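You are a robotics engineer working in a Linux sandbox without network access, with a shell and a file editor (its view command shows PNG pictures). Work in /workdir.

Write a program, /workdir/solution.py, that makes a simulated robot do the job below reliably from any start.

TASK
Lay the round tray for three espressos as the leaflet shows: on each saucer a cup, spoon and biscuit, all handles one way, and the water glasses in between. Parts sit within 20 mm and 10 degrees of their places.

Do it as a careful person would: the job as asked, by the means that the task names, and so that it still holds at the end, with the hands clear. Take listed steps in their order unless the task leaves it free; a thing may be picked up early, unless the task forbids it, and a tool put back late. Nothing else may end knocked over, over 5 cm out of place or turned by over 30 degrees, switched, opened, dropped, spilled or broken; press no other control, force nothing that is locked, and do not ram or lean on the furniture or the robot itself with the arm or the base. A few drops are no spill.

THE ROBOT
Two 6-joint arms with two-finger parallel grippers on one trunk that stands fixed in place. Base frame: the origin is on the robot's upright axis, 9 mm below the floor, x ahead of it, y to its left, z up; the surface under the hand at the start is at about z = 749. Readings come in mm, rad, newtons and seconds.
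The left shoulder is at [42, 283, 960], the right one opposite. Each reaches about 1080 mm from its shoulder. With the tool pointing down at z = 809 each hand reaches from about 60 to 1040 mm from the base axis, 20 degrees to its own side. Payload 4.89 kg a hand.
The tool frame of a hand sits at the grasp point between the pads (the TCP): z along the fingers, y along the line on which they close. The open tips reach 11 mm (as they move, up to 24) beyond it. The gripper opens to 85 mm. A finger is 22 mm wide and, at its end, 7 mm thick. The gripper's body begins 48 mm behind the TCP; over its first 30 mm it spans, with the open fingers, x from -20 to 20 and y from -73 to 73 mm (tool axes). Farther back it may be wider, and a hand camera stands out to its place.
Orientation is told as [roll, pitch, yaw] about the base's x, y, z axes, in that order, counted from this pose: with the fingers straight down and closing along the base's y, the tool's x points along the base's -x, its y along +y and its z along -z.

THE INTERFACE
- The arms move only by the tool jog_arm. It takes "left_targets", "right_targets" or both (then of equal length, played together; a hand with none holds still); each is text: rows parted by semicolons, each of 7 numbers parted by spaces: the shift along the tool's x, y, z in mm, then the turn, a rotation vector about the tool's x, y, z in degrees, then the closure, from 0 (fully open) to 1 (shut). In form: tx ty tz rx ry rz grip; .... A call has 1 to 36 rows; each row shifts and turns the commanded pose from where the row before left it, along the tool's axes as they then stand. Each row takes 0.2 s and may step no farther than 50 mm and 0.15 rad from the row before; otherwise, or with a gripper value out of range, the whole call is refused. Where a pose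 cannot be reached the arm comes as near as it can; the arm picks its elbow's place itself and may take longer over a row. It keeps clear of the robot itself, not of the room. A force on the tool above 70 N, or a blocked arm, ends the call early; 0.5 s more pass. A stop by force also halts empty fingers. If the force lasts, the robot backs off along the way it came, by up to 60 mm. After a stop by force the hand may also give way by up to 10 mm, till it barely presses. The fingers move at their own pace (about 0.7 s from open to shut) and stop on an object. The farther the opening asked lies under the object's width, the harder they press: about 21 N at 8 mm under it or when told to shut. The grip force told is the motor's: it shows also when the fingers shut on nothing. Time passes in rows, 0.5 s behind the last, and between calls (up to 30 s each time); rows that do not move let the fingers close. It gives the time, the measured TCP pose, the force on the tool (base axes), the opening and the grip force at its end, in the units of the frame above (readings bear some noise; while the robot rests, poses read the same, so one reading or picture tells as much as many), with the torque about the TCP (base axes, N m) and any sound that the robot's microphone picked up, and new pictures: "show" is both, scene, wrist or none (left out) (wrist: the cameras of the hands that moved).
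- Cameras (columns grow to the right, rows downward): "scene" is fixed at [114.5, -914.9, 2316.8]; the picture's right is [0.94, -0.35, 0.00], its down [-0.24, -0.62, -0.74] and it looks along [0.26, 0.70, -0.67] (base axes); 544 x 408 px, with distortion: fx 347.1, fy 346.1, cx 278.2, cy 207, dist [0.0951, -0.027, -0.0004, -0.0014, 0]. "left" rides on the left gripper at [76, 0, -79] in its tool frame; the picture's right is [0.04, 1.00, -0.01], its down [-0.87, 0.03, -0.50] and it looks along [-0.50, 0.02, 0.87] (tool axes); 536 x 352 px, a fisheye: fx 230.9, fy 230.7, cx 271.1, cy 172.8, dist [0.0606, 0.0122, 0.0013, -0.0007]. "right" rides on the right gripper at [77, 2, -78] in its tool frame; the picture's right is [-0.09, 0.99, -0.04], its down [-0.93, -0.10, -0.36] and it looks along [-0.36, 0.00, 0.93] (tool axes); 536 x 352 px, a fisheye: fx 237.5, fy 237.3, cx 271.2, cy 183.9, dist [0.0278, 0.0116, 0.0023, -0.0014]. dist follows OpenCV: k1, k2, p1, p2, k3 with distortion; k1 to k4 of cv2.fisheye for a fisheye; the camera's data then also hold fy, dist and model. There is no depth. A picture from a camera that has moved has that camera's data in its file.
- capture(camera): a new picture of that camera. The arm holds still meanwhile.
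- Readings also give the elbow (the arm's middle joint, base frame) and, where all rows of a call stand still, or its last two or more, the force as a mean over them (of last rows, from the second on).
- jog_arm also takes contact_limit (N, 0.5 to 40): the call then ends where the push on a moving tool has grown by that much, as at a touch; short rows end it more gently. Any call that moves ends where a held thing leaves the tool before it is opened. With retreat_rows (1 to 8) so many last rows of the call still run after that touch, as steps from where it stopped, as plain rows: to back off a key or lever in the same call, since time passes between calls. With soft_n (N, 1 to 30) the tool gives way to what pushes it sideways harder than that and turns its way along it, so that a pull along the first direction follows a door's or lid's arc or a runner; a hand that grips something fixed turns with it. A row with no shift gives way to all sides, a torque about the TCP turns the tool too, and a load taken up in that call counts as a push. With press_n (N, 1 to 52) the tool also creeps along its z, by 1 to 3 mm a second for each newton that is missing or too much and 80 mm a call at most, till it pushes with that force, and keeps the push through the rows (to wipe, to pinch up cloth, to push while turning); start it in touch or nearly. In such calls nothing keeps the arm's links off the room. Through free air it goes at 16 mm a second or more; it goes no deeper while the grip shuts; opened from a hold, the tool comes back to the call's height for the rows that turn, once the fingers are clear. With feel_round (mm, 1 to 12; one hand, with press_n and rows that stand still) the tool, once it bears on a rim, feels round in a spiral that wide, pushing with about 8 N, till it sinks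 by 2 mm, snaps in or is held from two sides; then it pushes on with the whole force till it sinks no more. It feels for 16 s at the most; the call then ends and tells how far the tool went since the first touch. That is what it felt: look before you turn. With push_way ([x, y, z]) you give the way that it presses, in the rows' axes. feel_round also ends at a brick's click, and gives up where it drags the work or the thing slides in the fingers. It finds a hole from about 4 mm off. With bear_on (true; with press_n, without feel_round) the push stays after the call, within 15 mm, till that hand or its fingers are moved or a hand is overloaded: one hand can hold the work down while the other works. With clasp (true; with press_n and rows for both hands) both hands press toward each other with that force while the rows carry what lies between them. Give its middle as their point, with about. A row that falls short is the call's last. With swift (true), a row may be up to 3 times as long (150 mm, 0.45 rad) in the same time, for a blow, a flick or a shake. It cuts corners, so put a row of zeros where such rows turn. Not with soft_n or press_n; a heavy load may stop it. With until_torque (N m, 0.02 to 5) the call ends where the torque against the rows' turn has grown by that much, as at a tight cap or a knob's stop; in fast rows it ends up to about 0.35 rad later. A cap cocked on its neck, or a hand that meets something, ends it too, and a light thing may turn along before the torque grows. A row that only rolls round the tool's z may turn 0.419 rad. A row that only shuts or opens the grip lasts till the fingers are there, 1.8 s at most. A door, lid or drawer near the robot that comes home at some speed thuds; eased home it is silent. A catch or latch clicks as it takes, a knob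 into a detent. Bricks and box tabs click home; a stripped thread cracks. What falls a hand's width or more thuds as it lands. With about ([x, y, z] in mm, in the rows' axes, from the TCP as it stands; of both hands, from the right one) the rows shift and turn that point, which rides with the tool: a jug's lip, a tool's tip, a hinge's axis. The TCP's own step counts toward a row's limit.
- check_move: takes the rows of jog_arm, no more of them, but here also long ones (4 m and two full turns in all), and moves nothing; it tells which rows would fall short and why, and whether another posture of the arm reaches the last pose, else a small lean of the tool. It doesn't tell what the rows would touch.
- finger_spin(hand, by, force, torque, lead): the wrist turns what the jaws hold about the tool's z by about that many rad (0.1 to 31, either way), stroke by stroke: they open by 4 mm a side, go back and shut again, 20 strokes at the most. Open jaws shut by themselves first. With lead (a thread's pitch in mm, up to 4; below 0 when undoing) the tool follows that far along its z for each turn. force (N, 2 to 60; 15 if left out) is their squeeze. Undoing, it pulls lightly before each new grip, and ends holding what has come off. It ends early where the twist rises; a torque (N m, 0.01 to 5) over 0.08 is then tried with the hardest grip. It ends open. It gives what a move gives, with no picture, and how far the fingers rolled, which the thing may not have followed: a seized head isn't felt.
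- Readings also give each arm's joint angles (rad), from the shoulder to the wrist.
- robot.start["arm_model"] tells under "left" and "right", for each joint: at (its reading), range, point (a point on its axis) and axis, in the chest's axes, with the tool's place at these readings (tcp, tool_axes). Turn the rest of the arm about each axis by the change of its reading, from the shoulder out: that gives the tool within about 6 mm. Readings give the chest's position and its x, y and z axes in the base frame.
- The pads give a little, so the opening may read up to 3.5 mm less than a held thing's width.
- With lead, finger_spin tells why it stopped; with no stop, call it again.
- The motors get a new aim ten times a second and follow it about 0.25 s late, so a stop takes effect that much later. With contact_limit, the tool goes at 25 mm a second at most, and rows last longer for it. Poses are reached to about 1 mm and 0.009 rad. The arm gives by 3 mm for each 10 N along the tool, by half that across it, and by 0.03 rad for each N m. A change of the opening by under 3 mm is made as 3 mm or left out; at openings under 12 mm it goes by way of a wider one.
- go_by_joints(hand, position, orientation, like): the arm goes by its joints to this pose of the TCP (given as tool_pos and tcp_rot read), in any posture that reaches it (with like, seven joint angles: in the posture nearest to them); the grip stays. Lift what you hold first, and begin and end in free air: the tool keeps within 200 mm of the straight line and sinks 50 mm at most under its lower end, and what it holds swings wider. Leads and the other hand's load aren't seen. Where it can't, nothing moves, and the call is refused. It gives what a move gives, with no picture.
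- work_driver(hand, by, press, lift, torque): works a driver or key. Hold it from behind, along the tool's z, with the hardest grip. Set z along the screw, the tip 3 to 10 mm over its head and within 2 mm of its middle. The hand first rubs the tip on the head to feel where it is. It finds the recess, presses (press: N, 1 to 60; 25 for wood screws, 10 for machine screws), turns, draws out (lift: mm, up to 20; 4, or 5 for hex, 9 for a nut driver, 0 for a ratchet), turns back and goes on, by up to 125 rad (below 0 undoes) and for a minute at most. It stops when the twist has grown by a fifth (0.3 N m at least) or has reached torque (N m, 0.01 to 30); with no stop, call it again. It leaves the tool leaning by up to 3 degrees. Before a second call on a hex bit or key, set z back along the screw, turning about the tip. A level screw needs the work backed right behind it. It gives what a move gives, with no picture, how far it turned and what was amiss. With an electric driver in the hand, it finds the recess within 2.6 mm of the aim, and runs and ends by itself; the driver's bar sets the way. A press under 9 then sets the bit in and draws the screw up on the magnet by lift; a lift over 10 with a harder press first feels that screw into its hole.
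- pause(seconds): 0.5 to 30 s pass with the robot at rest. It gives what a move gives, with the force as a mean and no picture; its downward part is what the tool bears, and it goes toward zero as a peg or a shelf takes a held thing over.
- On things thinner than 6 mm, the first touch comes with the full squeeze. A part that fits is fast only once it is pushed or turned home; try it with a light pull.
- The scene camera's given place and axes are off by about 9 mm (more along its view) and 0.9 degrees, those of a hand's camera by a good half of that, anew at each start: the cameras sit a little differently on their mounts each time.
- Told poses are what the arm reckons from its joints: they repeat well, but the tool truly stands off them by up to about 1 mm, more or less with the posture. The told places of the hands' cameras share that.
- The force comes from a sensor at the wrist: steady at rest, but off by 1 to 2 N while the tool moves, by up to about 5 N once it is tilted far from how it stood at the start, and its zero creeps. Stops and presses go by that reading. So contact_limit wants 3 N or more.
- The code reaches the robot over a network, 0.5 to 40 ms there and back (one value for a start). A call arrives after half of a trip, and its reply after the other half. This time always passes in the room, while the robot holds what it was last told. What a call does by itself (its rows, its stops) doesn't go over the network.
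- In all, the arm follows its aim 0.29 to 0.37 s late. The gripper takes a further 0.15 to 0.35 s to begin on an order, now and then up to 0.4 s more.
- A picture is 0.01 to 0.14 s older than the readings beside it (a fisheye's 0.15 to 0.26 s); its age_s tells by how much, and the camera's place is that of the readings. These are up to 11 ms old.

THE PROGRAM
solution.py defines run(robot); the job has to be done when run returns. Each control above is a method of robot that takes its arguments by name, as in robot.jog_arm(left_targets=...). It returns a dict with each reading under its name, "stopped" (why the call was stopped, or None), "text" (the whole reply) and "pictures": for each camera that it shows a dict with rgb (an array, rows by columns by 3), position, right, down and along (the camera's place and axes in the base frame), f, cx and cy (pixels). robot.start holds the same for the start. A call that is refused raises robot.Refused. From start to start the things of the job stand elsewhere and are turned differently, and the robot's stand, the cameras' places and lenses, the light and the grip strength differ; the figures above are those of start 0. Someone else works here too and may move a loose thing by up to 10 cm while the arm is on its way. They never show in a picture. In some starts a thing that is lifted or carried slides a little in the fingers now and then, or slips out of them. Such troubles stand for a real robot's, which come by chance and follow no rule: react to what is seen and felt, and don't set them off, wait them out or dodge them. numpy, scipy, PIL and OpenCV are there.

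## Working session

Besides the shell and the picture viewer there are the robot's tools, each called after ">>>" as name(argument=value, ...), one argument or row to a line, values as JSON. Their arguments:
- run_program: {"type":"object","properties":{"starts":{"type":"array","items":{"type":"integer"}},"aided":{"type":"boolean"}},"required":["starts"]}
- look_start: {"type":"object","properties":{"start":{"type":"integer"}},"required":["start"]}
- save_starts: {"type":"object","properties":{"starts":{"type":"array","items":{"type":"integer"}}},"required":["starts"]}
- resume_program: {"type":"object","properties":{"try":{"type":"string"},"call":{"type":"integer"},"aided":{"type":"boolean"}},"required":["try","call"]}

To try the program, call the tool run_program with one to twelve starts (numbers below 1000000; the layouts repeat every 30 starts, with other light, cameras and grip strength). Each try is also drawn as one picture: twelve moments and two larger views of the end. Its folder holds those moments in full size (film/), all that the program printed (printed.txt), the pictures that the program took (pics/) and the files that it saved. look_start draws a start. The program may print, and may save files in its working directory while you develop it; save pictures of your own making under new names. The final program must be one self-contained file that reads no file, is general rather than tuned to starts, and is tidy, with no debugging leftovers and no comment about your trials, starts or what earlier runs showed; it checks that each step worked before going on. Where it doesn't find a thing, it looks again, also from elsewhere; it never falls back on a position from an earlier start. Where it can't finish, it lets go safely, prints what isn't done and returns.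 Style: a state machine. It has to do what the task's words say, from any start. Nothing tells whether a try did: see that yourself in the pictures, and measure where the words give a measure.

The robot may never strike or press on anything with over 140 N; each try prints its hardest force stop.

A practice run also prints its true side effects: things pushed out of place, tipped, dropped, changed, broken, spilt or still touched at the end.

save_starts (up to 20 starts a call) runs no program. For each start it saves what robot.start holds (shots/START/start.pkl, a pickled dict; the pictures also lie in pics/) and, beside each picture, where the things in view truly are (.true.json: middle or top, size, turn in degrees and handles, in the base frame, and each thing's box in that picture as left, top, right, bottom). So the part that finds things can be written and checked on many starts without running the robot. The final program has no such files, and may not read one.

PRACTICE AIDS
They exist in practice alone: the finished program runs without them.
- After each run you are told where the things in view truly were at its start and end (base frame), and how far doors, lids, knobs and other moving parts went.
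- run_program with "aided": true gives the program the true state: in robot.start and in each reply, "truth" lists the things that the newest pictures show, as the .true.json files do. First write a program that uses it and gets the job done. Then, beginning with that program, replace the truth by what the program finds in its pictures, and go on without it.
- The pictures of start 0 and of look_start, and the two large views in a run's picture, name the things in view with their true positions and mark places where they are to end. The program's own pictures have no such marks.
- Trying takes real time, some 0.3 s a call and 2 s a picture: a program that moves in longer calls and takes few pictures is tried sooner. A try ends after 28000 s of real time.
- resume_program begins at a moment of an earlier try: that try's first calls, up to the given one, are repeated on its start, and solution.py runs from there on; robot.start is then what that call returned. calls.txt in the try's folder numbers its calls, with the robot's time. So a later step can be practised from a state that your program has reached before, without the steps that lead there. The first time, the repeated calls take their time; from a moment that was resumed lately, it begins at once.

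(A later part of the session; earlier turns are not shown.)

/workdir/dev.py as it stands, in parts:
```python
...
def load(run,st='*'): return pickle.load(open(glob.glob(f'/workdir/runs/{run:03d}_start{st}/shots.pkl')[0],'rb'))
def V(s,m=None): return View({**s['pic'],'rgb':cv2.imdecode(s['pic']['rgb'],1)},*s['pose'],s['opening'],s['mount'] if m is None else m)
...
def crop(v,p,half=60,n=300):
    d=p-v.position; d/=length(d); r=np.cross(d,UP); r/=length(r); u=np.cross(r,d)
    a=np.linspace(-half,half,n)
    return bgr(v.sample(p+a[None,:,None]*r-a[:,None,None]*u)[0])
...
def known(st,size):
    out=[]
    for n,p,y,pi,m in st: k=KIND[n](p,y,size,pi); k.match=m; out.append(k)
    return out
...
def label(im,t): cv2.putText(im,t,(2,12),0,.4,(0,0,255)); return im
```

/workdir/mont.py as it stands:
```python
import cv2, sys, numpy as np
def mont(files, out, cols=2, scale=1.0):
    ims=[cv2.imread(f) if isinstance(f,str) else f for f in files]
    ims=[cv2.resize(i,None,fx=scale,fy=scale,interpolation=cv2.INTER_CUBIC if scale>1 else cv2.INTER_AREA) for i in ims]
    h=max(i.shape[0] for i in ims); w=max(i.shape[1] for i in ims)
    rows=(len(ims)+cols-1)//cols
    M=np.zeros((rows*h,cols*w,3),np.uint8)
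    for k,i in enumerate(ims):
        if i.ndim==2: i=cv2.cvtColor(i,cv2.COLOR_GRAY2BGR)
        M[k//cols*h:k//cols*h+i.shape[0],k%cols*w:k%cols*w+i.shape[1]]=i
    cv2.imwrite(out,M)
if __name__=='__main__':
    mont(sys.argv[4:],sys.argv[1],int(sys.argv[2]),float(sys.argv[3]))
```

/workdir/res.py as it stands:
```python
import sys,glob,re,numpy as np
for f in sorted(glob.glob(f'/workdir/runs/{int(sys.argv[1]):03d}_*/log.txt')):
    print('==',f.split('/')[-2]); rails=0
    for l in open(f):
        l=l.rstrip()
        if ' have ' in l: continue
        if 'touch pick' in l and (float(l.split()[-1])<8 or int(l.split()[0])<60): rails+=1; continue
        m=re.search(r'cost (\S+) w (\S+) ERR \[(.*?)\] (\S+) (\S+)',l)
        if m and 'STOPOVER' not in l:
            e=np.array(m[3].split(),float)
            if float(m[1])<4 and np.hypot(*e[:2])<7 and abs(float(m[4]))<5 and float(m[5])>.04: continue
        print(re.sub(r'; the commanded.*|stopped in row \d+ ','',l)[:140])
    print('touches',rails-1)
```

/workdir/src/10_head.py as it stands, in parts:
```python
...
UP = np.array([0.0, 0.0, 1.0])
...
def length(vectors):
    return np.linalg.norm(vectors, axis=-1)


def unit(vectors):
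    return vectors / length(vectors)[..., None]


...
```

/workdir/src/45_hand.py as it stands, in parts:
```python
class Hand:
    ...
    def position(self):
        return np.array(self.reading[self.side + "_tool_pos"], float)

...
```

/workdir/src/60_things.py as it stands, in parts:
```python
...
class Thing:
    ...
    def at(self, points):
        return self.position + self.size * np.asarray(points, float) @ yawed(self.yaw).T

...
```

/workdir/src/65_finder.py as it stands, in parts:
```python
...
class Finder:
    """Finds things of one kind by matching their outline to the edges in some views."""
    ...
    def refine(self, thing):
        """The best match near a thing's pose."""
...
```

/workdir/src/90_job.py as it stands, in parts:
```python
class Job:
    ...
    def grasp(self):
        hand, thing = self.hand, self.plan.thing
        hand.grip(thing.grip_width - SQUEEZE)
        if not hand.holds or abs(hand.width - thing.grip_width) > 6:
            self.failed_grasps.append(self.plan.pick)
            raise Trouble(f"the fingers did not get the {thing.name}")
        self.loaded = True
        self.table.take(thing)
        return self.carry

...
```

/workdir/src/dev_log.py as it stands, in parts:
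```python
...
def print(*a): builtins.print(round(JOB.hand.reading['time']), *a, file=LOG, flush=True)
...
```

>>> run_program(
  starts=[201,202,203,204,205,206,207,208],
)

```text
start 201: the program ran to its end; ended at 1125 s after 593 calls; force stops 0; side effects: none; picture: runs/019_start201/film.png
truly, at the start (base frame, mm): round bar tray middle [797.0, -7.0, 746.0], turned -97.0 degrees; small saucer middle [722.0, 392.0, 753.0], turned -86.0 degrees; demitasse cup middle [975.0, -247.0, 772.0], turned 167.0 degrees; demitasse spoon middle [729.0, -300.0, 756.0], turned 91.0 degrees; wrapped ginger biscuit middle [732.0, -427.0, 757.0], turned 91.0 degrees; small water glass middle [886.0, -258.0, 783.0], turned -111.0 degrees; small saucer middle [841.0, 263.0, 753.0], turned -29.0 degrees; demitasse cup middle [997.0, -347.0, 772.0], turned -33.0 degrees; demitasse spoon middle [771.0, -299.0, 756.0], turned 91.0 degrees; wrapped ginger biscuit middle [789.0, -426.0, 757.0], turned -178.0 degrees; small water glass middle [875.0, -333.0, 783.0], turned 36.0 degrees; small saucer middle [947.0, 400.0, 753.0], turned -136.0 degrees; demitasse cup middle [969.0, -432.0, 772.0], turned 35.0 degrees; demitasse spoon middle [814.0, -298.0, 756.0], turned 91.0 degrees; wrapped ginger biscuit middle [847.0, -424.0, 757.0], turned 91.0 degrees; small water glass middle [965.0, 221.0, 783.0], turned -77.0 degrees
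truly, at the end (base frame, mm): round bar tray middle [797.0, -7.0, 746.0], turned -97.0 degrees; small saucer middle [897.0, -20.0, 747.0], turned -117.0 degrees; demitasse cup middle [896.0, -31.0, 779.0], turned -97.0 degrees; demitasse spoon middle [930.0, -36.0, 758.0], turned 90.0 degrees; wrapped ginger biscuit middle [850.0, -14.0, 757.0], turned 85.0 degrees; small water glass middle [849.0, -127.0, 778.0], turned -134.0 degrees; small saucer middle [755.0, 85.0, 747.0], turned -6.0 degrees; demitasse cup middle [734.0, -98.0, 779.0], turned -97.0 degrees; demitasse spoon middle [795.0, 74.0, 760.0], turned 85.0 degrees; wrapped ginger biscuit middle [691.0, -81.0, 757.0], turned 84.0 degrees; small water glass middle [666.0, 9.0, 778.0], turned 54.0 degrees; small saucer middle [737.0, -86.0, 747.0], turned -135.0 degrees; demitasse cup middle [754.0, 73.0, 779.0], turned -97.0 degrees; demitasse spoon middle [776.0, -96.0, 760.0], turned 85.0 degrees; wrapped ginger biscuit middle [710.0, 88.0, 757.0], turned -98.0 degrees; small water glass middle [873.0, 99.0, 778.0], turned -85.0 degrees

start 202: the program ran to its end; ended at 1395 s after 692 calls; force stops 0; side effects: none; picture: runs/019_start202/film.png
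truly, at the start (base frame, mm): round bar tray middle [815.0, 102.0, 751.0], turned -84.0 degrees; small saucer middle [669.0, 491.0, 757.0], turned -21.0 degrees; demitasse cup middle [1016.0, -146.0, 775.0], turned -132.0 degrees; demitasse spoon middle [781.0, -182.0, 762.0], turned 89.0 degrees; wrapped ginger biscuit middle [779.0, -294.0, 762.0], turned -91.0 degrees; small water glass middle [931.0, -134.0, 785.0], turned -30.0 degrees; small saucer middle [782.0, 377.0, 757.0], turned -135.0 degrees; demitasse cup middle [1013.0, -225.0, 775.0], turned -50.0 degrees; demitasse spoon middle [821.0, -183.0, 762.0], turned 89.0 degrees; wrapped ginger biscuit middle [833.0, -295.0, 762.0], turned -91.0 degrees; small water glass middle [917.0, -222.0, 785.0], turned -156.0 degrees; small saucer middle [876.0, 504.0, 757.0], turned -172.0 degrees; demitasse cup middle [1011.0, -308.0, 775.0], turned 20.0 degrees; demitasse spoon middle [853.0, -200.0, 760.0], turned 79.0 degrees; wrapped ginger biscuit middle [887.0, -296.0, 762.0], turned -91.0 degrees; small water glass middle [884.0, 365.0, 785.0], turned 54.0 degrees
truly, at the end (base frame, mm): round bar tray middle [815.0, 102.0, 751.0], turned -84.0 degrees; small saucer middle [906.0, 108.0, 752.0], turned -44.0 degrees; demitasse cup middle [907.0, 96.0, 781.0], turned -86.0 degrees; demitasse spoon middle [946.0, 107.0, 765.0], turned 93.0 degrees; wrapped ginger biscuit middle [736.0, 15.0, 761.0], turned 93.0 degrees; small water glass middle [884.0, 3.0, 780.0], turned -15.0 degrees; small saucer middle [765.0, 175.0, 752.0], turned -128.0 degrees; demitasse cup middle [765.0, 162.0, 781.0], turned -85.0 degrees; demitasse spoon middle [800.0, 174.0, 764.0], turned 99.0 degrees; wrapped ginger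 biscuit middle [726.0, 170.0, 761.0], turned -85.0 degrees; small water glass middle [696.0, 93.0, 780.0], turned -125.0 degrees; small saucer middle [776.0, 19.0, 752.0], turned -172.0 degrees; demitasse cup middle [777.0, 7.0, 781.0], turned -85.0 degrees; demitasse spoon middle [816.0, 19.0, 765.0], turned 94.0 degrees; wrapped ginger biscuit middle [865.0, 106.0, 761.0], turned -80.0 degrees; small water glass middle [866.0, 210.0, 780.0], turned 40.0 degrees

start 203: the program ran to its end; ended at 1899 s after 1056 calls; force stops 0; side effects: none; picture: runs/019_start203/film.png
truly, at the start (base frame, mm): round bar tray middle [786.0, 97.0, 761.0], turned -60.0 degrees; small saucer middle [603.0, 449.0, 766.0], turned 12.0 degrees; demitasse cup middle [1042.0, -114.0, 785.0], turned -33.0 degrees; demitasse spoon middle [778.0, -199.0, 769.0], turned 97.0 degrees; wrapped ginger biscuit middle [802.0, -321.0, 770.0], turned -82.0 degrees; small water glass middle [921.0, -133.0, 795.0], turned -23.0 degrees; small saucer middle [714.0, 358.0, 766.0], turned -21.0 degrees; demitasse cup middle [1054.0, -213.0, 785.0], turned -47.0 degrees; demitasse spoon middle [823.0, -219.0, 766.0], turned 88.0 degrees; wrapped ginger biscuit middle [860.0, -312.0, 770.0], turned 122.0 degrees; small water glass middle [939.0, -236.0, 795.0], turned 75.0 degrees; small saucer middle [796.0, 483.0, 766.0], turned 12.0 degrees; demitasse cup middle [1038.0, -281.0, 785.0], turned 117.0 degrees; demitasse spoon middle [864.0, -213.0, 766.0], turned 94.0 degrees; wrapped ginger biscuit middle [929.0, -310.0, 770.0], turned 128.0 degrees; small water glass middle [844.0, 389.0, 796.0], turned -174.0 degrees
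truly, at the end (base frame, mm): round bar tray middle [786.0, 97.0, 761.0], turned -60.0 degrees; small saucer middle [880.0, 117.0, 762.0], turned -2.0 degrees; demitasse cup middle [758.0, -6.0, 792.0], turned -79.0 degrees; demitasse spoon middle [918.0, 119.0, 775.0], turned 102.0 degrees; wrapped ginger biscuit middle [796.0, -326.0, 770.0], turned -81.0 degrees; small water glass middle [868.0, 2.0, 791.0], turned -6.0 degrees; small saucer middle [724.0, 170.0, 762.0], turned -14.0 degrees; demitasse cup middle [726.0, 159.0, 792.0], turned -79.0 degrees; demitasse spoon middle [765.0, 174.0, 775.0], turned 99.0 degrees; wrapped ginger biscuit middle [839.0, 109.0, 771.0], turned 95.0 degrees; small water glass middle [661.0, 73.0, 791.0], turned 107.0 degrees; small saucer middle [756.0, 6.0, 762.0], turned 21.0 degrees; demitasse cup middle [878.0, 105.0, 792.0], turned -79.0 degrees; demitasse spoon middle [797.0, 8.0, 775.0], turned 102.0 degrees; wrapped ginger biscuit middle [682.0, 164.0, 772.0], turned -75.0 degrees; small water glass middle [826.0, 215.0, 791.0], turned 172.0 degrees

start 204: the program ran to its end; ended at 1230 s after 617 calls; force stops 0; side effects: none; picture: runs/019_start204/film.png
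truly, at the start (base frame, mm): round bar tray middle [815.0, 36.0, 756.0], turned -98.0 degrees; small saucer middle [703.0, 421.0, 763.0], turned 135.0 degrees; demitasse cup middle [963.0, -225.0, 781.0], turned 63.0 degrees; demitasse spoon middle [707.0, -281.0, 768.0], turned 86.0 degrees; wrapped ginger biscuit middle [711.0, -401.0, 768.0], turned 92.0 degrees; small water glass middle [858.0, -229.0, 792.0], turned -115.0 degrees; small saucer middle [824.0, 304.0, 763.0], turned 59.0 degrees; demitasse cup middle [998.0, -323.0, 781.0], turned -51.0 degrees; demitasse spoon middle [754.0, -280.0, 768.0], turned 92.0 degrees; wrapped ginger biscuit middle [785.0, -399.0, 768.0], turned 91.0 degrees; small water glass middle [868.0, -329.0, 792.0], turned -79.0 degrees; small saucer middle [912.0, 431.0, 763.0], turned 163.0 degrees; demitasse cup middle [968.0, -387.0, 781.0], turned 171.0 degrees; demitasse spoon middle [800.0, -278.0, 768.0], turned 92.0 degrees; wrapped ginger biscuit middle [836.0, -398.0, 768.0], turned 92.0 degrees; small water glass middle [944.0, 324.0, 792.0], turned -30.0 degrees
truly, at the end (base frame, mm): round bar tray middle [815.0, 36.0, 756.0], turned -98.0 degrees; small saucer middle [907.0, 31.0, 758.0], turned 107.0 degrees; demitasse cup middle [767.0, -56.0, 787.0], turned -93.0 degrees; demitasse spoon middle [948.0, 26.0, 771.0], turned 87.0 degrees; small water glass middle [694.0, 41.0, 786.0], turned -92.0 degrees; small saucer middle [773.0, 119.0, 758.0], turned 74.0 degrees; demitasse cup middle [906.0, 21.0, 787.0], turned -92.0 degrees; demitasse spoon middle [804.0, -52.0, 769.0], turned 107.0 degrees; wrapped ginger biscuit middle [863.0, 33.0, 767.0], turned 88.0 degrees; small water glass middle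 [871.0, -72.0, 786.0], turned -63.0 degrees; small saucer middle [767.0, -46.0, 758.0], turned 171.0 degrees; demitasse cup middle [772.0, 109.0, 787.0], turned -92.0 degrees; demitasse spoon middle [812.0, 114.0, 770.0], turned 87.0 degrees; wrapped ginger biscuit middle [727.0, -44.0, 767.0], turned 84.0 degrees; small water glass middle [880.0, 140.0, 786.0], turned -37.0 degrees

start 205: the program ran to its end; ended at 1291 s after 663 calls; force stops 0; side effects: none; picture: runs/019_start205/film.png
truly, at the start (base frame, mm): round bar tray middle [802.0, -22.0, 746.0], turned -84.0 degrees; small saucer middle [755.0, 412.0, 752.0], turned 78.0 degrees; demitasse cup middle [977.0, -290.0, 772.0], turned -63.0 degrees; demitasse spoon middle [710.0, -327.0, 757.0], turned 88.0 degrees; wrapped ginger biscuit middle [706.0, -439.0, 758.0], turned -92.0 degrees; small water glass middle [863.0, -284.0, 783.0], turned -49.0 degrees; small saucer middle [846.0, 259.0, 752.0], turned -111.0 degrees; demitasse cup middle [965.0, -381.0, 772.0], turned -42.0 degrees; demitasse spoon middle [750.0, -321.0, 756.0], turned 86.0 degrees; wrapped ginger biscuit middle [760.0, -451.0, 758.0], turned -101.0 degrees; small water glass middle [848.0, -359.0, 783.0], turned -82.0 degrees; small saucer middle [946.0, 363.0, 752.0], turned 73.0 degrees; demitasse cup middle [979.0, -477.0, 772.0], turned -53.0 degrees; demitasse spoon middle [801.0, -331.0, 757.0], turned 88.0 degrees; wrapped ginger biscuit middle [828.0, -444.0, 758.0], turned -92.0 degrees; small water glass middle [970.0, 247.0, 782.0], turned 124.0 degrees
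truly, at the end (base frame, mm): round bar tray middle [802.0, -22.0, 746.0], turned -84.0 degrees; small saucer middle [762.0, 69.0, 748.0], turned 56.0 degrees; demitasse cup middle [897.0, -45.0, 779.0], turned -95.0 degrees; demitasse spoon middle [939.0, -41.0, 767.0], turned 83.0 degrees; wrapped ginger biscuit middle [700.0, -102.0, 758.0], turned 83.0 degrees; small water glass middle [854.0, -140.0, 778.0], turned -41.0 degrees; small saucer middle [746.0, -104.0, 748.0], turned -104.0 degrees; demitasse cup middle [760.0, 56.0, 779.0], turned -97.0 degrees; demitasse spoon middle [937.0, -44.0, 760.0], turned 85.0 degrees; wrapped ginger biscuit middle [857.0, -28.0, 757.0], turned -96.0 degrees; small water glass middle [673.0, -10.0, 778.0], turned -53.0 degrees; small saucer middle [899.0, -33.0, 748.0], turned 56.0 degrees; demitasse cup middle [743.0, -116.0, 779.0], turned -97.0 degrees; demitasse spoon middle [801.0, 59.0, 761.0], turned 84.0 degrees; small water glass middle [877.0, 83.0, 778.0], turned 110.0 degrees

start 206: the program ran to its end; ended at 1872 s after 959 calls; force stops 0; side effects: none; picture: runs/019_start206/film.png
truly, at the start (base frame, mm): round bar tray middle [825.0, 69.0, 748.0], turned -74.0 degrees; small saucer middle [658.0, 430.0, 754.0], turned 108.0 degrees; demitasse cup middle [1037.0, -174.0, 772.0], turned -42.0 degrees; demitasse spoon middle [790.0, -247.0, 757.0], turned 90.0 degrees; wrapped ginger biscuit middle [788.0, -356.0, 758.0], turned 93.0 degrees; small water glass middle [928.0, -195.0, 782.0], turned -175.0 degrees; small saucer middle [759.0, 327.0, 754.0], turned 31.0 degrees; demitasse cup middle [1046.0, -272.0, 772.0], turned -52.0 degrees; demitasse spoon middle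 [824.0, -240.0, 757.0], turned 93.0 degrees; wrapped ginger biscuit middle [846.0, -353.0, 758.0], turned 93.0 degrees; small water glass middle [924.0, -271.0, 782.0], turned 99.0 degrees; small saucer middle [824.0, 482.0, 754.0], turned 32.0 degrees; demitasse cup middle [1061.0, -360.0, 772.0], turned -47.0 degrees; demitasse spoon middle [867.0, -237.0, 757.0], turned 93.0 degrees; wrapped ginger biscuit middle [904.0, -349.0, 758.0], turned 93.0 degrees; small water glass middle [867.0, 353.0, 782.0], turned -53.0 degrees
truly, at the end (base frame, mm): round bar tray middle [825.0, 69.0, 748.0], turned -74.0 degrees; small saucer middle [917.0, 80.0, 749.0], turned 87.0 degrees; demitasse cup middle [787.0, -26.0, 778.0], turned -82.0 degrees; demitasse spoon middle [954.0, 80.0, 761.0], turned 99.0 degrees; wrapped ginger biscuit middle [731.0, 140.0, 758.0], turned 96.0 degrees; small water glass middle [704.0, 58.0, 777.0], turned -152.0 degrees; small saucer middle [771.0, 144.0, 749.0], turned 40.0 degrees; demitasse cup middle [918.0, 68.0, 778.0], turned -84.0 degrees; demitasse spoon middle [811.0, 144.0, 762.0], turned 93.0 degrees; wrapped ginger biscuit middle [874.0, 75.0, 758.0], turned 100.0 degrees; small water glass middle [895.0, -28.0, 777.0], turned 83.0 degrees; small saucer middle [786.0, -15.0, 749.0], turned 38.0 degrees; demitasse cup middle [773.0, 135.0, 778.0], turned -83.0 degrees; demitasse spoon middle [949.0, 80.0, 766.0], turned 97.0 degrees; wrapped ginger biscuit middle [747.0, -19.0, 758.0], turned 98.0 degrees; small water glass middle [874.0, 180.0, 777.0], turned -68.0 degrees

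start 207: the program ran to its end; ended at 1973 s after 994 calls; force stops 0; side effects: none; picture: runs/019_start207/film.png
truly, at the start (base frame, mm): round bar tray middle [816.0, -44.0, 754.0], turned -94.0 degrees; small saucer middle [730.0, 329.0, 761.0], turned -57.0 degrees; demitasse cup middle [928.0, -284.0, 779.0], turned -148.0 degrees; demitasse spoon middle [685.0, -334.0, 764.0], turned 97.0 degrees; wrapped ginger biscuit middle [689.0, -458.0, 765.0], turned 92.0 degrees; small water glass middle [835.0, -285.0, 790.0], turned -140.0 degrees; small saucer middle [834.0, 221.0, 761.0], turned 106.0 degrees; demitasse cup middle [956.0, -371.0, 779.0], turned -27.0 degrees; demitasse spoon middle [724.0, -337.0, 764.0], turned 91.0 degrees; wrapped ginger biscuit middle [749.0, -456.0, 765.0], turned 92.0 degrees; small water glass middle [865.0, -353.0, 790.0], turned -128.0 degrees; small saucer middle [924.0, 339.0, 761.0], turned -89.0 degrees; demitasse cup middle [956.0, -451.0, 779.0], turned 110.0 degrees; demitasse spoon middle [767.0, -337.0, 764.0], turned 85.0 degrees; wrapped ginger biscuit middle [808.0, -454.0, 765.0], turned 92.0 degrees; small water glass middle [958.0, 238.0, 790.0], turned 162.0 degrees
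truly, at the end (base frame, mm): round bar tray middle [816.0, -44.0, 754.0], turned -94.0 degrees; small saucer middle [782.0, 46.0, 756.0], turned -73.0 degrees; demitasse cup middle [780.0, 35.0, 786.0], turned -99.0 degrees; demitasse spoon middle [950.0, -69.0, 769.0], turned 82.0 degrees; wrapped ginger biscuit middle [710.0, -114.0, 765.0], turned -100.0 degrees; small water glass middle [690.0, -26.0, 785.0], turned -116.0 degrees; small saucer middle [755.0, -121.0, 756.0], turned 59.0 degrees; demitasse cup middle [752.0, -132.0, 786.0], turned -101.0 degrees; demitasse spoon middle [948.0, -71.0, 763.0], turned 103.0 degrees; wrapped ginger biscuit middle [738.0, 53.0, 765.0], turned -96.0 degrees; small water glass middle [862.0, -163.0, 785.0], turned -97.0 degrees; small saucer middle [911.0, -59.0, 756.0], turned -102.0 degrees; demitasse cup middle [910.0, -69.0, 786.0], turned -99.0 degrees; demitasse spoon middle [949.0, -68.0, 775.0], turned 80.0 degrees; wrapped ginger biscuit middle [866.0, -52.0, 766.0], turned 81.0 degrees; small water glass middle [895.0, 55.0, 785.0], turned 155.0 degrees

start 208: the program ran to its end; ended at 1160 s after 611 calls; force stops 0; side effects: none; picture: runs/019_start208/film.png
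truly, at the start (base frame, mm): round bar tray middle [780.0, 16.0, 749.0], turned -112.0 degrees; small saucer middle [744.0, 435.0, 756.0], turned 116.0 degrees; demitasse cup middle [995.0, -233.0, 773.0], turned 26.0 degrees; demitasse spoon middle [722.0, -260.0, 757.0], turned 89.0 degrees; wrapped ginger biscuit middle [719.0, -385.0, 758.0], turned 89.0 degrees; small water glass middle [881.0, -217.0, 783.0], turned 67.0 degrees; small saucer middle [831.0, 288.0, 756.0], turned -54.0 degrees; demitasse cup middle [971.0, -317.0, 773.0], turned 42.0 degrees; demitasse spoon middle [754.0, -259.0, 757.0], turned 88.0 degrees; wrapped ginger biscuit middle [779.0, -386.0, 758.0], turned 178.0 degrees; small water glass middle [874.0, -306.0, 783.0], turned -141.0 degrees; small saucer middle [944.0, 390.0, 756.0], turned -115.0 degrees; demitasse cup middle [965.0, -393.0, 773.0], turned 155.0 degrees; demitasse spoon middle [810.0, -262.0, 757.0], turned 66.0 degrees; wrapped ginger biscuit middle [838.0, -388.0, 758.0], turned 89.0 degrees; small water glass middle [937.0, 279.0, 784.0], turned 173.0 degrees
truly, at the end (base frame, mm): round bar tray middle [780.0, 16.0, 749.0], turned -112.0 degrees; small saucer middle [874.0, 9.0, 750.0], turned 87.0 degrees; demitasse cup middle [725.0, -72.0, 780.0], turned -95.0 degrees; demitasse spoon middle [914.0, 0.0, 763.0], turned 84.0 degrees; wrapped ginger biscuit middle [831.0, 11.0, 760.0], turned 89.0 degrees; small water glass middle [655.0, 26.0, 779.0], turned 89.0 degrees; small saucer middle [739.0, 103.0, 750.0], turned -30.0 degrees; demitasse cup middle [737.0, 92.0, 780.0], turned -95.0 degrees; demitasse spoon middle [750.0, -259.0, 759.0], turned 90.0 degrees; wrapped ginger biscuit middle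 [693.0, 107.0, 760.0], turned 86.0 degrees; small water glass middle [833.0, -97.0, 779.0], turned -126.0 degrees; small saucer middle [726.0, -61.0, 750.0], turned -115.0 degrees; demitasse cup middle [873.0, -3.0, 780.0], turned -93.0 degrees; demitasse spoon middle [778.0, 96.0, 763.0], turned 85.0 degrees; wrapped ginger biscuit middle [683.0, -56.0, 759.0], turned -96.0 degrees; small water glass middle [851.0, 119.0, 779.0], turned 159.0 degrees
```

```bash
cd /workdir
python res.py 19 > /tmp/r.txt; wc /tmp/r.txt; awk '/==/{p=($2~/201|203|204|208/)} p' /tmp/r.txt | sed 's/  */ /g; s/the fingers did not get/MISS/' | cut -c1-100 | head -120
```

```text
 178 1558 7991 /tmp/r.txt
== 019_start201
343 spoon 0 right cost 0.9 w 0.2 ERR [-4.9 -0.6 -1.5] 7.9 0.19
378 spoon 0 right cost 1.4 w -0.2 ERR [-5.6 -0.7 -1.1] 5.3 0.19
416 spoon 1 right cost 0.9 w -0.2 ERR [-3.7 -3.1 -1.5] 5.0 0.23
636 changed 108 cup
643 gone 109 cup [ 958.4 -438.2 741.8]
643 new 109 cup [ 898.2 -404.6 742.6] 0.32
777 cup STOPOVER left cost 0.0 w -0.6 ERR [-0.2 0.2 0.7] 2.0 0.31
784 TRAY MOVED [5.5 1.1 0. ]
832 TRAY MOVED [-6.4 -0.2 0. ]
882 cup STOPOVER left cost 0.0 w -0.6 ERR [-1.8 0.4 0.7] 2.0 0.33
1125 END cpu 141 heading -6.6
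touches 0
== 019_start203
320 gone 55 spoon [ 816.6 -272.5 757.3]
432 spoon 1 right cost 2.0 w 2.1 ERR [-3.2 -3.9 -3.8] 6.3 0.2
534 spoon 2 right cost 1.9 w 1.8 ERR [-2.7 -2. -4.5] 5.1 0.16
574 biscuit 0 right cost 1.7 w -0.1 ERR [ 6.5 0.1 -7.9] 6.2 0.33
594 STOP (right hand): the held thing left the tool
594 grasp: MISS the biscuit
606 gone 106 spoon [917.6 121.2 770.1]
606 new 106 spoon [896.3 116.5 764.7] 0.09
670 grasp: MISS the biscuit
685 gone 123 spoon [920.3 118.1 757. ]
697 grasp: MISS the biscuit
706 new 127 spoon [911.4 115.7 764. ] 0.11
751 gone 137 spoon [921.7 120. 767.9]
763 STOP (left hand): the held thing left the tool
763 grasp: MISS the biscuit
772 new 141 spoon [912.6 113.2 764.3] 0.05
810 spoon 0 left cost 1.9 w -0.2 ERR [-4.6 -3.3 -1. ] 9.4 0.17
856 gone 158 spoon [920.6 122. 768.2]
868 STOP (left hand): the held thing left the tool
868 grasp: MISS the biscuit
877 new 162 spoon [903.8 112.2 764. ] 0.06
933 grasp: MISS the biscuit
957 grasp: MISS the biscuit
967 gone 183 spoon [919.1 119.3 765.7]
999 gone 189 spoon [921.9 69.2 764.7]
999 new 189 spoon [793.4 28.8 769.5] 0.01
1016 STOP (right hand): the held thing left the tool
1016 grasp: MISS the biscuit
1028 gone 193 spoon [793.4 28.8 769.5]
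1048 new 196 spoon [919.5 119.1 759.1] 0.11
1061 STOP (left hand): the held thing left the tool
1061 grasp: MISS the biscuit
1118 biscuit 1 right cost 1.6 w -0.1 ERR [ 6. 1.3 -8.6] 9.0 0.32
1167 gone 214 spoon [760.8 176. 767.5]
1167 new 214 spoon [748.8 164.8 757.6] 0.02
1167 biscuit 1 left cost 3.8 w -0.1 ERR [ 5.9 0.8 -7.5] 5.2 0.31
1232 grasp: MISS the biscuit
1254 changed 234 biscuit
1276 grasp: MISS the biscuit
1301 grasp: MISS the biscuit
1332 grasp: MISS the biscuit
1357 grasp: MISS the biscuit
1380 changed 269 biscuit
1402 grasp: MISS the biscuit
1430 grasp: MISS the biscuit
1456 grasp: MISS the biscuit
1518 cup STOPOVER right cost 1.4 w 0.4 ERR [1.2 0.7 1.1] 1.0 0.32
1556 touch put 10.4
1566 gone 302 spoon [920.4 119.3 753.5]
1658 gone 316 spoon [797. 7. 767.5]
1880 gone 355 spoon [796.9 7.1 767. ]
1899 Not done: the spoon is missing or out of place at 2 of its 3 places.
1899 Not done: the biscuit is missing or out of place at 1 of its 3 places.
1899 END cpu 295 heading 11.0
touches 4
== 019_start204
167 STOP (left hand): the held thing left the tool
167 carry: the left hand did not arrive: (left hand): the held thing left the tool
178 new 32 saucer [702.7 408.8 754.6] 0.37
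293 STOP (left hand): the held thing left the tool
293 carry: the left hand did not arrive: (left hand): the held thing left the tool
305 new 53 saucer [907.5 439.1 753.1] 0.4
435 STOP (right hand): the held thing left the tool
435 carry: the right hand did not arrive: (right hand): the held thing left the tool
483 spoon 1 right cost 1.1 w 0.2 ERR [-4. -0.3 -1.2] 7.8 0.17
544 gone 91 spoon [ 752.4 -384.5 761.7]
544 new 91 spoon [ 807.9 -382.6 763.6] 0.01
557 changed 97 spoon
577 changed 104 spoon
602 grasp: MISS the spoon
612 gone 111 spoon [ 808.6 -382.2 764.3]
671 gone 120 spoon [807.9 -51.2 765.1]
671 spoon 2 left cost 2.0 w -0.1 ERR [137.2 82.1 -2.6] 2.8 0.12
781 biscuit 1 right cost 1.6 w -0.1 ERR [ 7.5 -0.3 -9. ] -2.8 0.33
880 cup STOPOVER right cost 1.9 w 0.4 ERR [0.2 0.4 1.1] -2.0 0.34
1230 Not done: the spoon is missing or out of place at 1 of its 3 places.
1230 END cpu 199 heading -2.4
touches 0
== 019_start208
368 grasp: MISS the spoon
378 gone 60 spoon [ 752.8 -259.6 752.5]
424 gone 70 spoon [ 806.7 -401. 753.3]
424 new 70 spoon [ 748.8 -370.8 753.3] 0.0
446 grasp: MISS the spoon
471 grasp: MISS the spoon
497 grasp: MISS the spoon
523 grasp: MISS the spoon
550 changed 104 spoon
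589 grasp: MISS the spoon
624 grasp: MISS the spoon
650 grasp: MISS the spoon
661 gone 126 spoon [ 747.8 -369.2 751.7]
661 new 126 spoon [ 808. -400.7 752.9] 0.05
682 grasp: MISS the spoon
737 gone 143 spoon [ 809.7 -401.1 751. ]
1151 TRAY MOVED [2.1 4.6 0. ]
1160 Not done: the spoon is missing or out of place at 1 of its 3 places.
1160 END cpu 172 heading -5.0
touches 0
```

```bash
cd /workdir; awk '/==/{p=($2~/202|205|206|207/)} p' /tmp/r.txt | sed 's/  */ /g; s/the fingers did not get/MISS/' | grep -v "STOP \|Not done\|END" | cut -c1-80 | awk '/==/{n=0} n++<13'; cat > t17.py <<'E'
from dev import *
np.set_printoptions(precision=2)
def cases(L,half=70,n=150,cols=9):
    ims=[]
    for run,st,i,name,p in L:
        D=load(run,st); size=D['tray'][2]; S=D['shots']; vs=[V(s) for s in S[i:i+3]]
        T=[t for t in known(S[i]['before']+S[i]['after'],size)]; t=min((t for t in T if t.name==name),key=lambda t:length(t.position[:2]-p)); K=type(t)
        k=Finder(K,size,vs,[] if K.tall else [c for c in T if c.name=='cup']).refine(t)
        print(st,i,k.position-[0,0,D['tray'][0][2]],round(np.degrees(k.yaw)),round(k.pitch,2),'match',round(k.match,2),'like',round(k.likeness,2),'sight',round(k.in_sight,2),np.array(getattr(k,'parts',0)))
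        for v in vs:
            v.rgb=v.rgb.copy(); im=crop(v,k.position+5*UP,half,n); o=np.vstack(K.EDGES)[::2,:3]; o=k.at(o+k.pitch*o[:,:1]*UP)
            c=k.position+5*UP; d=unit(c-v.position); r=unit(np.cross(d,UP)); u=np.cross(r,d); q=o-v.position; q=q/(q@d)[:,None]*length(c-v.position)
            for x,y in zip(q@r,-q@u): cv2.circle(im,(int(n/2+x*n/2/half),int(n/2+y*n/2/half)),0,(0,255,0))
            ims.append(label(im,f'{st} {i}'))
    mont(ims,'v/a.png',cols)
E
grep -h "gone.*spoon" runs/019_start20[567]/log.txt | head -0
```

```text
== 019_start202
335 spoon 0 left cost 0.8 w 0.1 ERR [-1.3 0.2 -1.9] 6.5 0.18
347 changed 59 spoon
448 changed 80 spoon
455 gone 81 glass [ 916.8 -222.6 748. ]
455 new 81 glass [ 944.7 -233.9 748.8] 0.35
548 biscuit 0 right cost 1.4 w 0.0 ERR [ 5.1 -0. -7.1] 5.6 0.26
590 gone 106 spoon [803.4 174. 757.7]
590 biscuit 1 right cost 1.6 w 0.0 ERR [ 7.1 -1.8 -7.9] 0.3 0.3
659 gone 119 spoon [816.2 16.8 756.2]
716 gone 129 spoon [943.6 106.5 759.6]
1084 cup STOPOVER right cost 3.0 w 0.4 ERR [-0.5 -0.1 1.9] -1.0 0.33
1130 touch put 1.0
== 019_start205
332 gone 53 spoon [940.5 -41.2 755.6]
332 spoon 0 right cost 1.0 w -0.1 ERR [-111.6 -300.9 -1.7] 4.5 0.24
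361 touch put 5.1
384 changed 66 spoon
390 gone 67 glass [ 847.1 -358.1 743.9]
390 new 67 glass [ 889.1 -369.8 744.7] 0.4
428 spoon 1 right cost 5.9 w -0.1 ERR [-3.4 -2.8 -3. ] 3.3 0.2
439 gone 77 spoon [ 800.4 -330.1 750.5]
782 gone 170 spoon [776.6 149.1 731.8]
782 gone 170 spoon [788.7 150.5 732.2]
834 gone 177 spoon [937. -44.1 754.4]
834 biscuit 0 right cost 1.6 w 0.2 ERR [ 7.3 0.6 -8.2] -0.7 0.36
== 019_start206
383 spoon 1 right cost 1.0 w -0.1 ERR [-5.7 -1.8 -1.3] 10.2 0.26
594 biscuit 2 right cost 1.9 w -0.0 ERR [ 7.1 -0.1 -7.9] 2.4 0.34
615 changed 101 cup
675 cup STOPOVER right cost 2.0 w -0.4 ERR [-0.7 0.2 0. ] 2.0 0.36
720 gone 116 spoon [954.6 80.3 756.7]
810 cup STOPOVER left cost 0.1 w 0.1 ERR [-0.4 -0.6 0.7] -1.0 0.33
837 touch put 5.1
848 spoon 0 left cost 6.3 w -0.1 ERR [-5.9 2.8 5.2] 4.6 0.01
910 changed 155 cup
931 changed 162 cup
1023 gone 176 spoon [825.1 -16.8 746.7]
1127 gone 200 spoon [949.9 82. 761.5]
== 019_start207
316 grasp: MISS the spoon
366 gone 60 spoon [952.9 -69.2 762.2]
366 spoon 0 right cost 1.0 w -4.1 ERR [-143.6 -293.1 -4.8] 6.5 0.29
410 gone 67 spoon [951.7 -68.6 762.2]
410 spoon 0 right cost 0.8 w -0.0 ERR [-142.1 -293.4 -4.4] 6.0 0.19
447 changed 77 spoon
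470 changed 84 spoon
509 touch put 5.3
520 spoon 0 right cost 2.6 w -0.3 ERR [-3.2 3.6 3. ] 4.4 -0.09
561 gone 100 spoon [950.2 -64.8 766.7]
561 gone 100 spoon [859.4 -91.8 760.3]
753 gone 145 spoon [ 770. -705.6 771. ]
```

```bash
cd /workdir; cat > /tmp/s.py <<'E'
import sys; sys.path.insert(0,'/workdir')
from t17 import *
cases([(19,st,i,'spoon',p) for st,i,p in [(205,53,(940,-41)),(207,60,(952,-69)),(202,106,(803,174)),(202,129,(943,106)),(208,60,(752,-259)),(205,77,(800,-330)),(208,70,(806,-401)),(204,91,(807,-382)),(204,120,(807,-51)),(206,116,(954,80)),(203,106,(917,121)),(205,170,(776,149))]])
E
python /tmp/s.py
```

```text
205 53 [938.03 -37.3   22.75] 86 0.09 match -0.38 like 0.4 sight 1.0 [0.04 0.28]
207 60 [944.86 -57.59  16.45] 80 -0.02 match -0.5 like 0.14 sight 1.0 [ 0.01 -0.33]
202 106 [801.03 178.01  20.09] 98 0.07 match -0.22 like 0.36 sight 1.0 [0.2  0.29]
202 129 [943.32 108.75  23.48] 95 0.01 match -0.34 like 0.16 sight 0.6 [0.08 0.53]
208 60 [ 749.86 -259.58   18.61] 95 0.08 match -0.15 like 0.55 sight 1.0 [0.27 0.79]
205 77 [ 811.26 -329.14   16.97] 86 0.0 match -0.4 like 0.09 sight 1.0 [0.02 0.15]
208 70 [ 808.14 -402.12   14.86] 0 -0.01 match -0.17 like 0.32 sight 1.0 [0.25 0.64]
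204 91 [ 807.94 -382.59   19.75] -2 -0.09 match 0.01 like 0.28 sight 1.0 [0.45 0.4 ]
204 120 [804.66 -45.74  22.78] 88 -0.03 match -0.36 like 0.04 sight 1.0 [0.06 0.15]
206 116 [951.03  85.19  21.  ] 95 -0.06 match -0.37 like 0.23 sight 0.73 [0.05 0.49]
203 106 [913.82 112.74  16.13] 95 -0.02 match -0.42 like 0.02 sight 1.0 [0.   0.47]
205 170 [787.13 149.56  -3.61] 181 -0.04 match -0.26 like 0.3 sight 1.0 [0.16 0.06]
```

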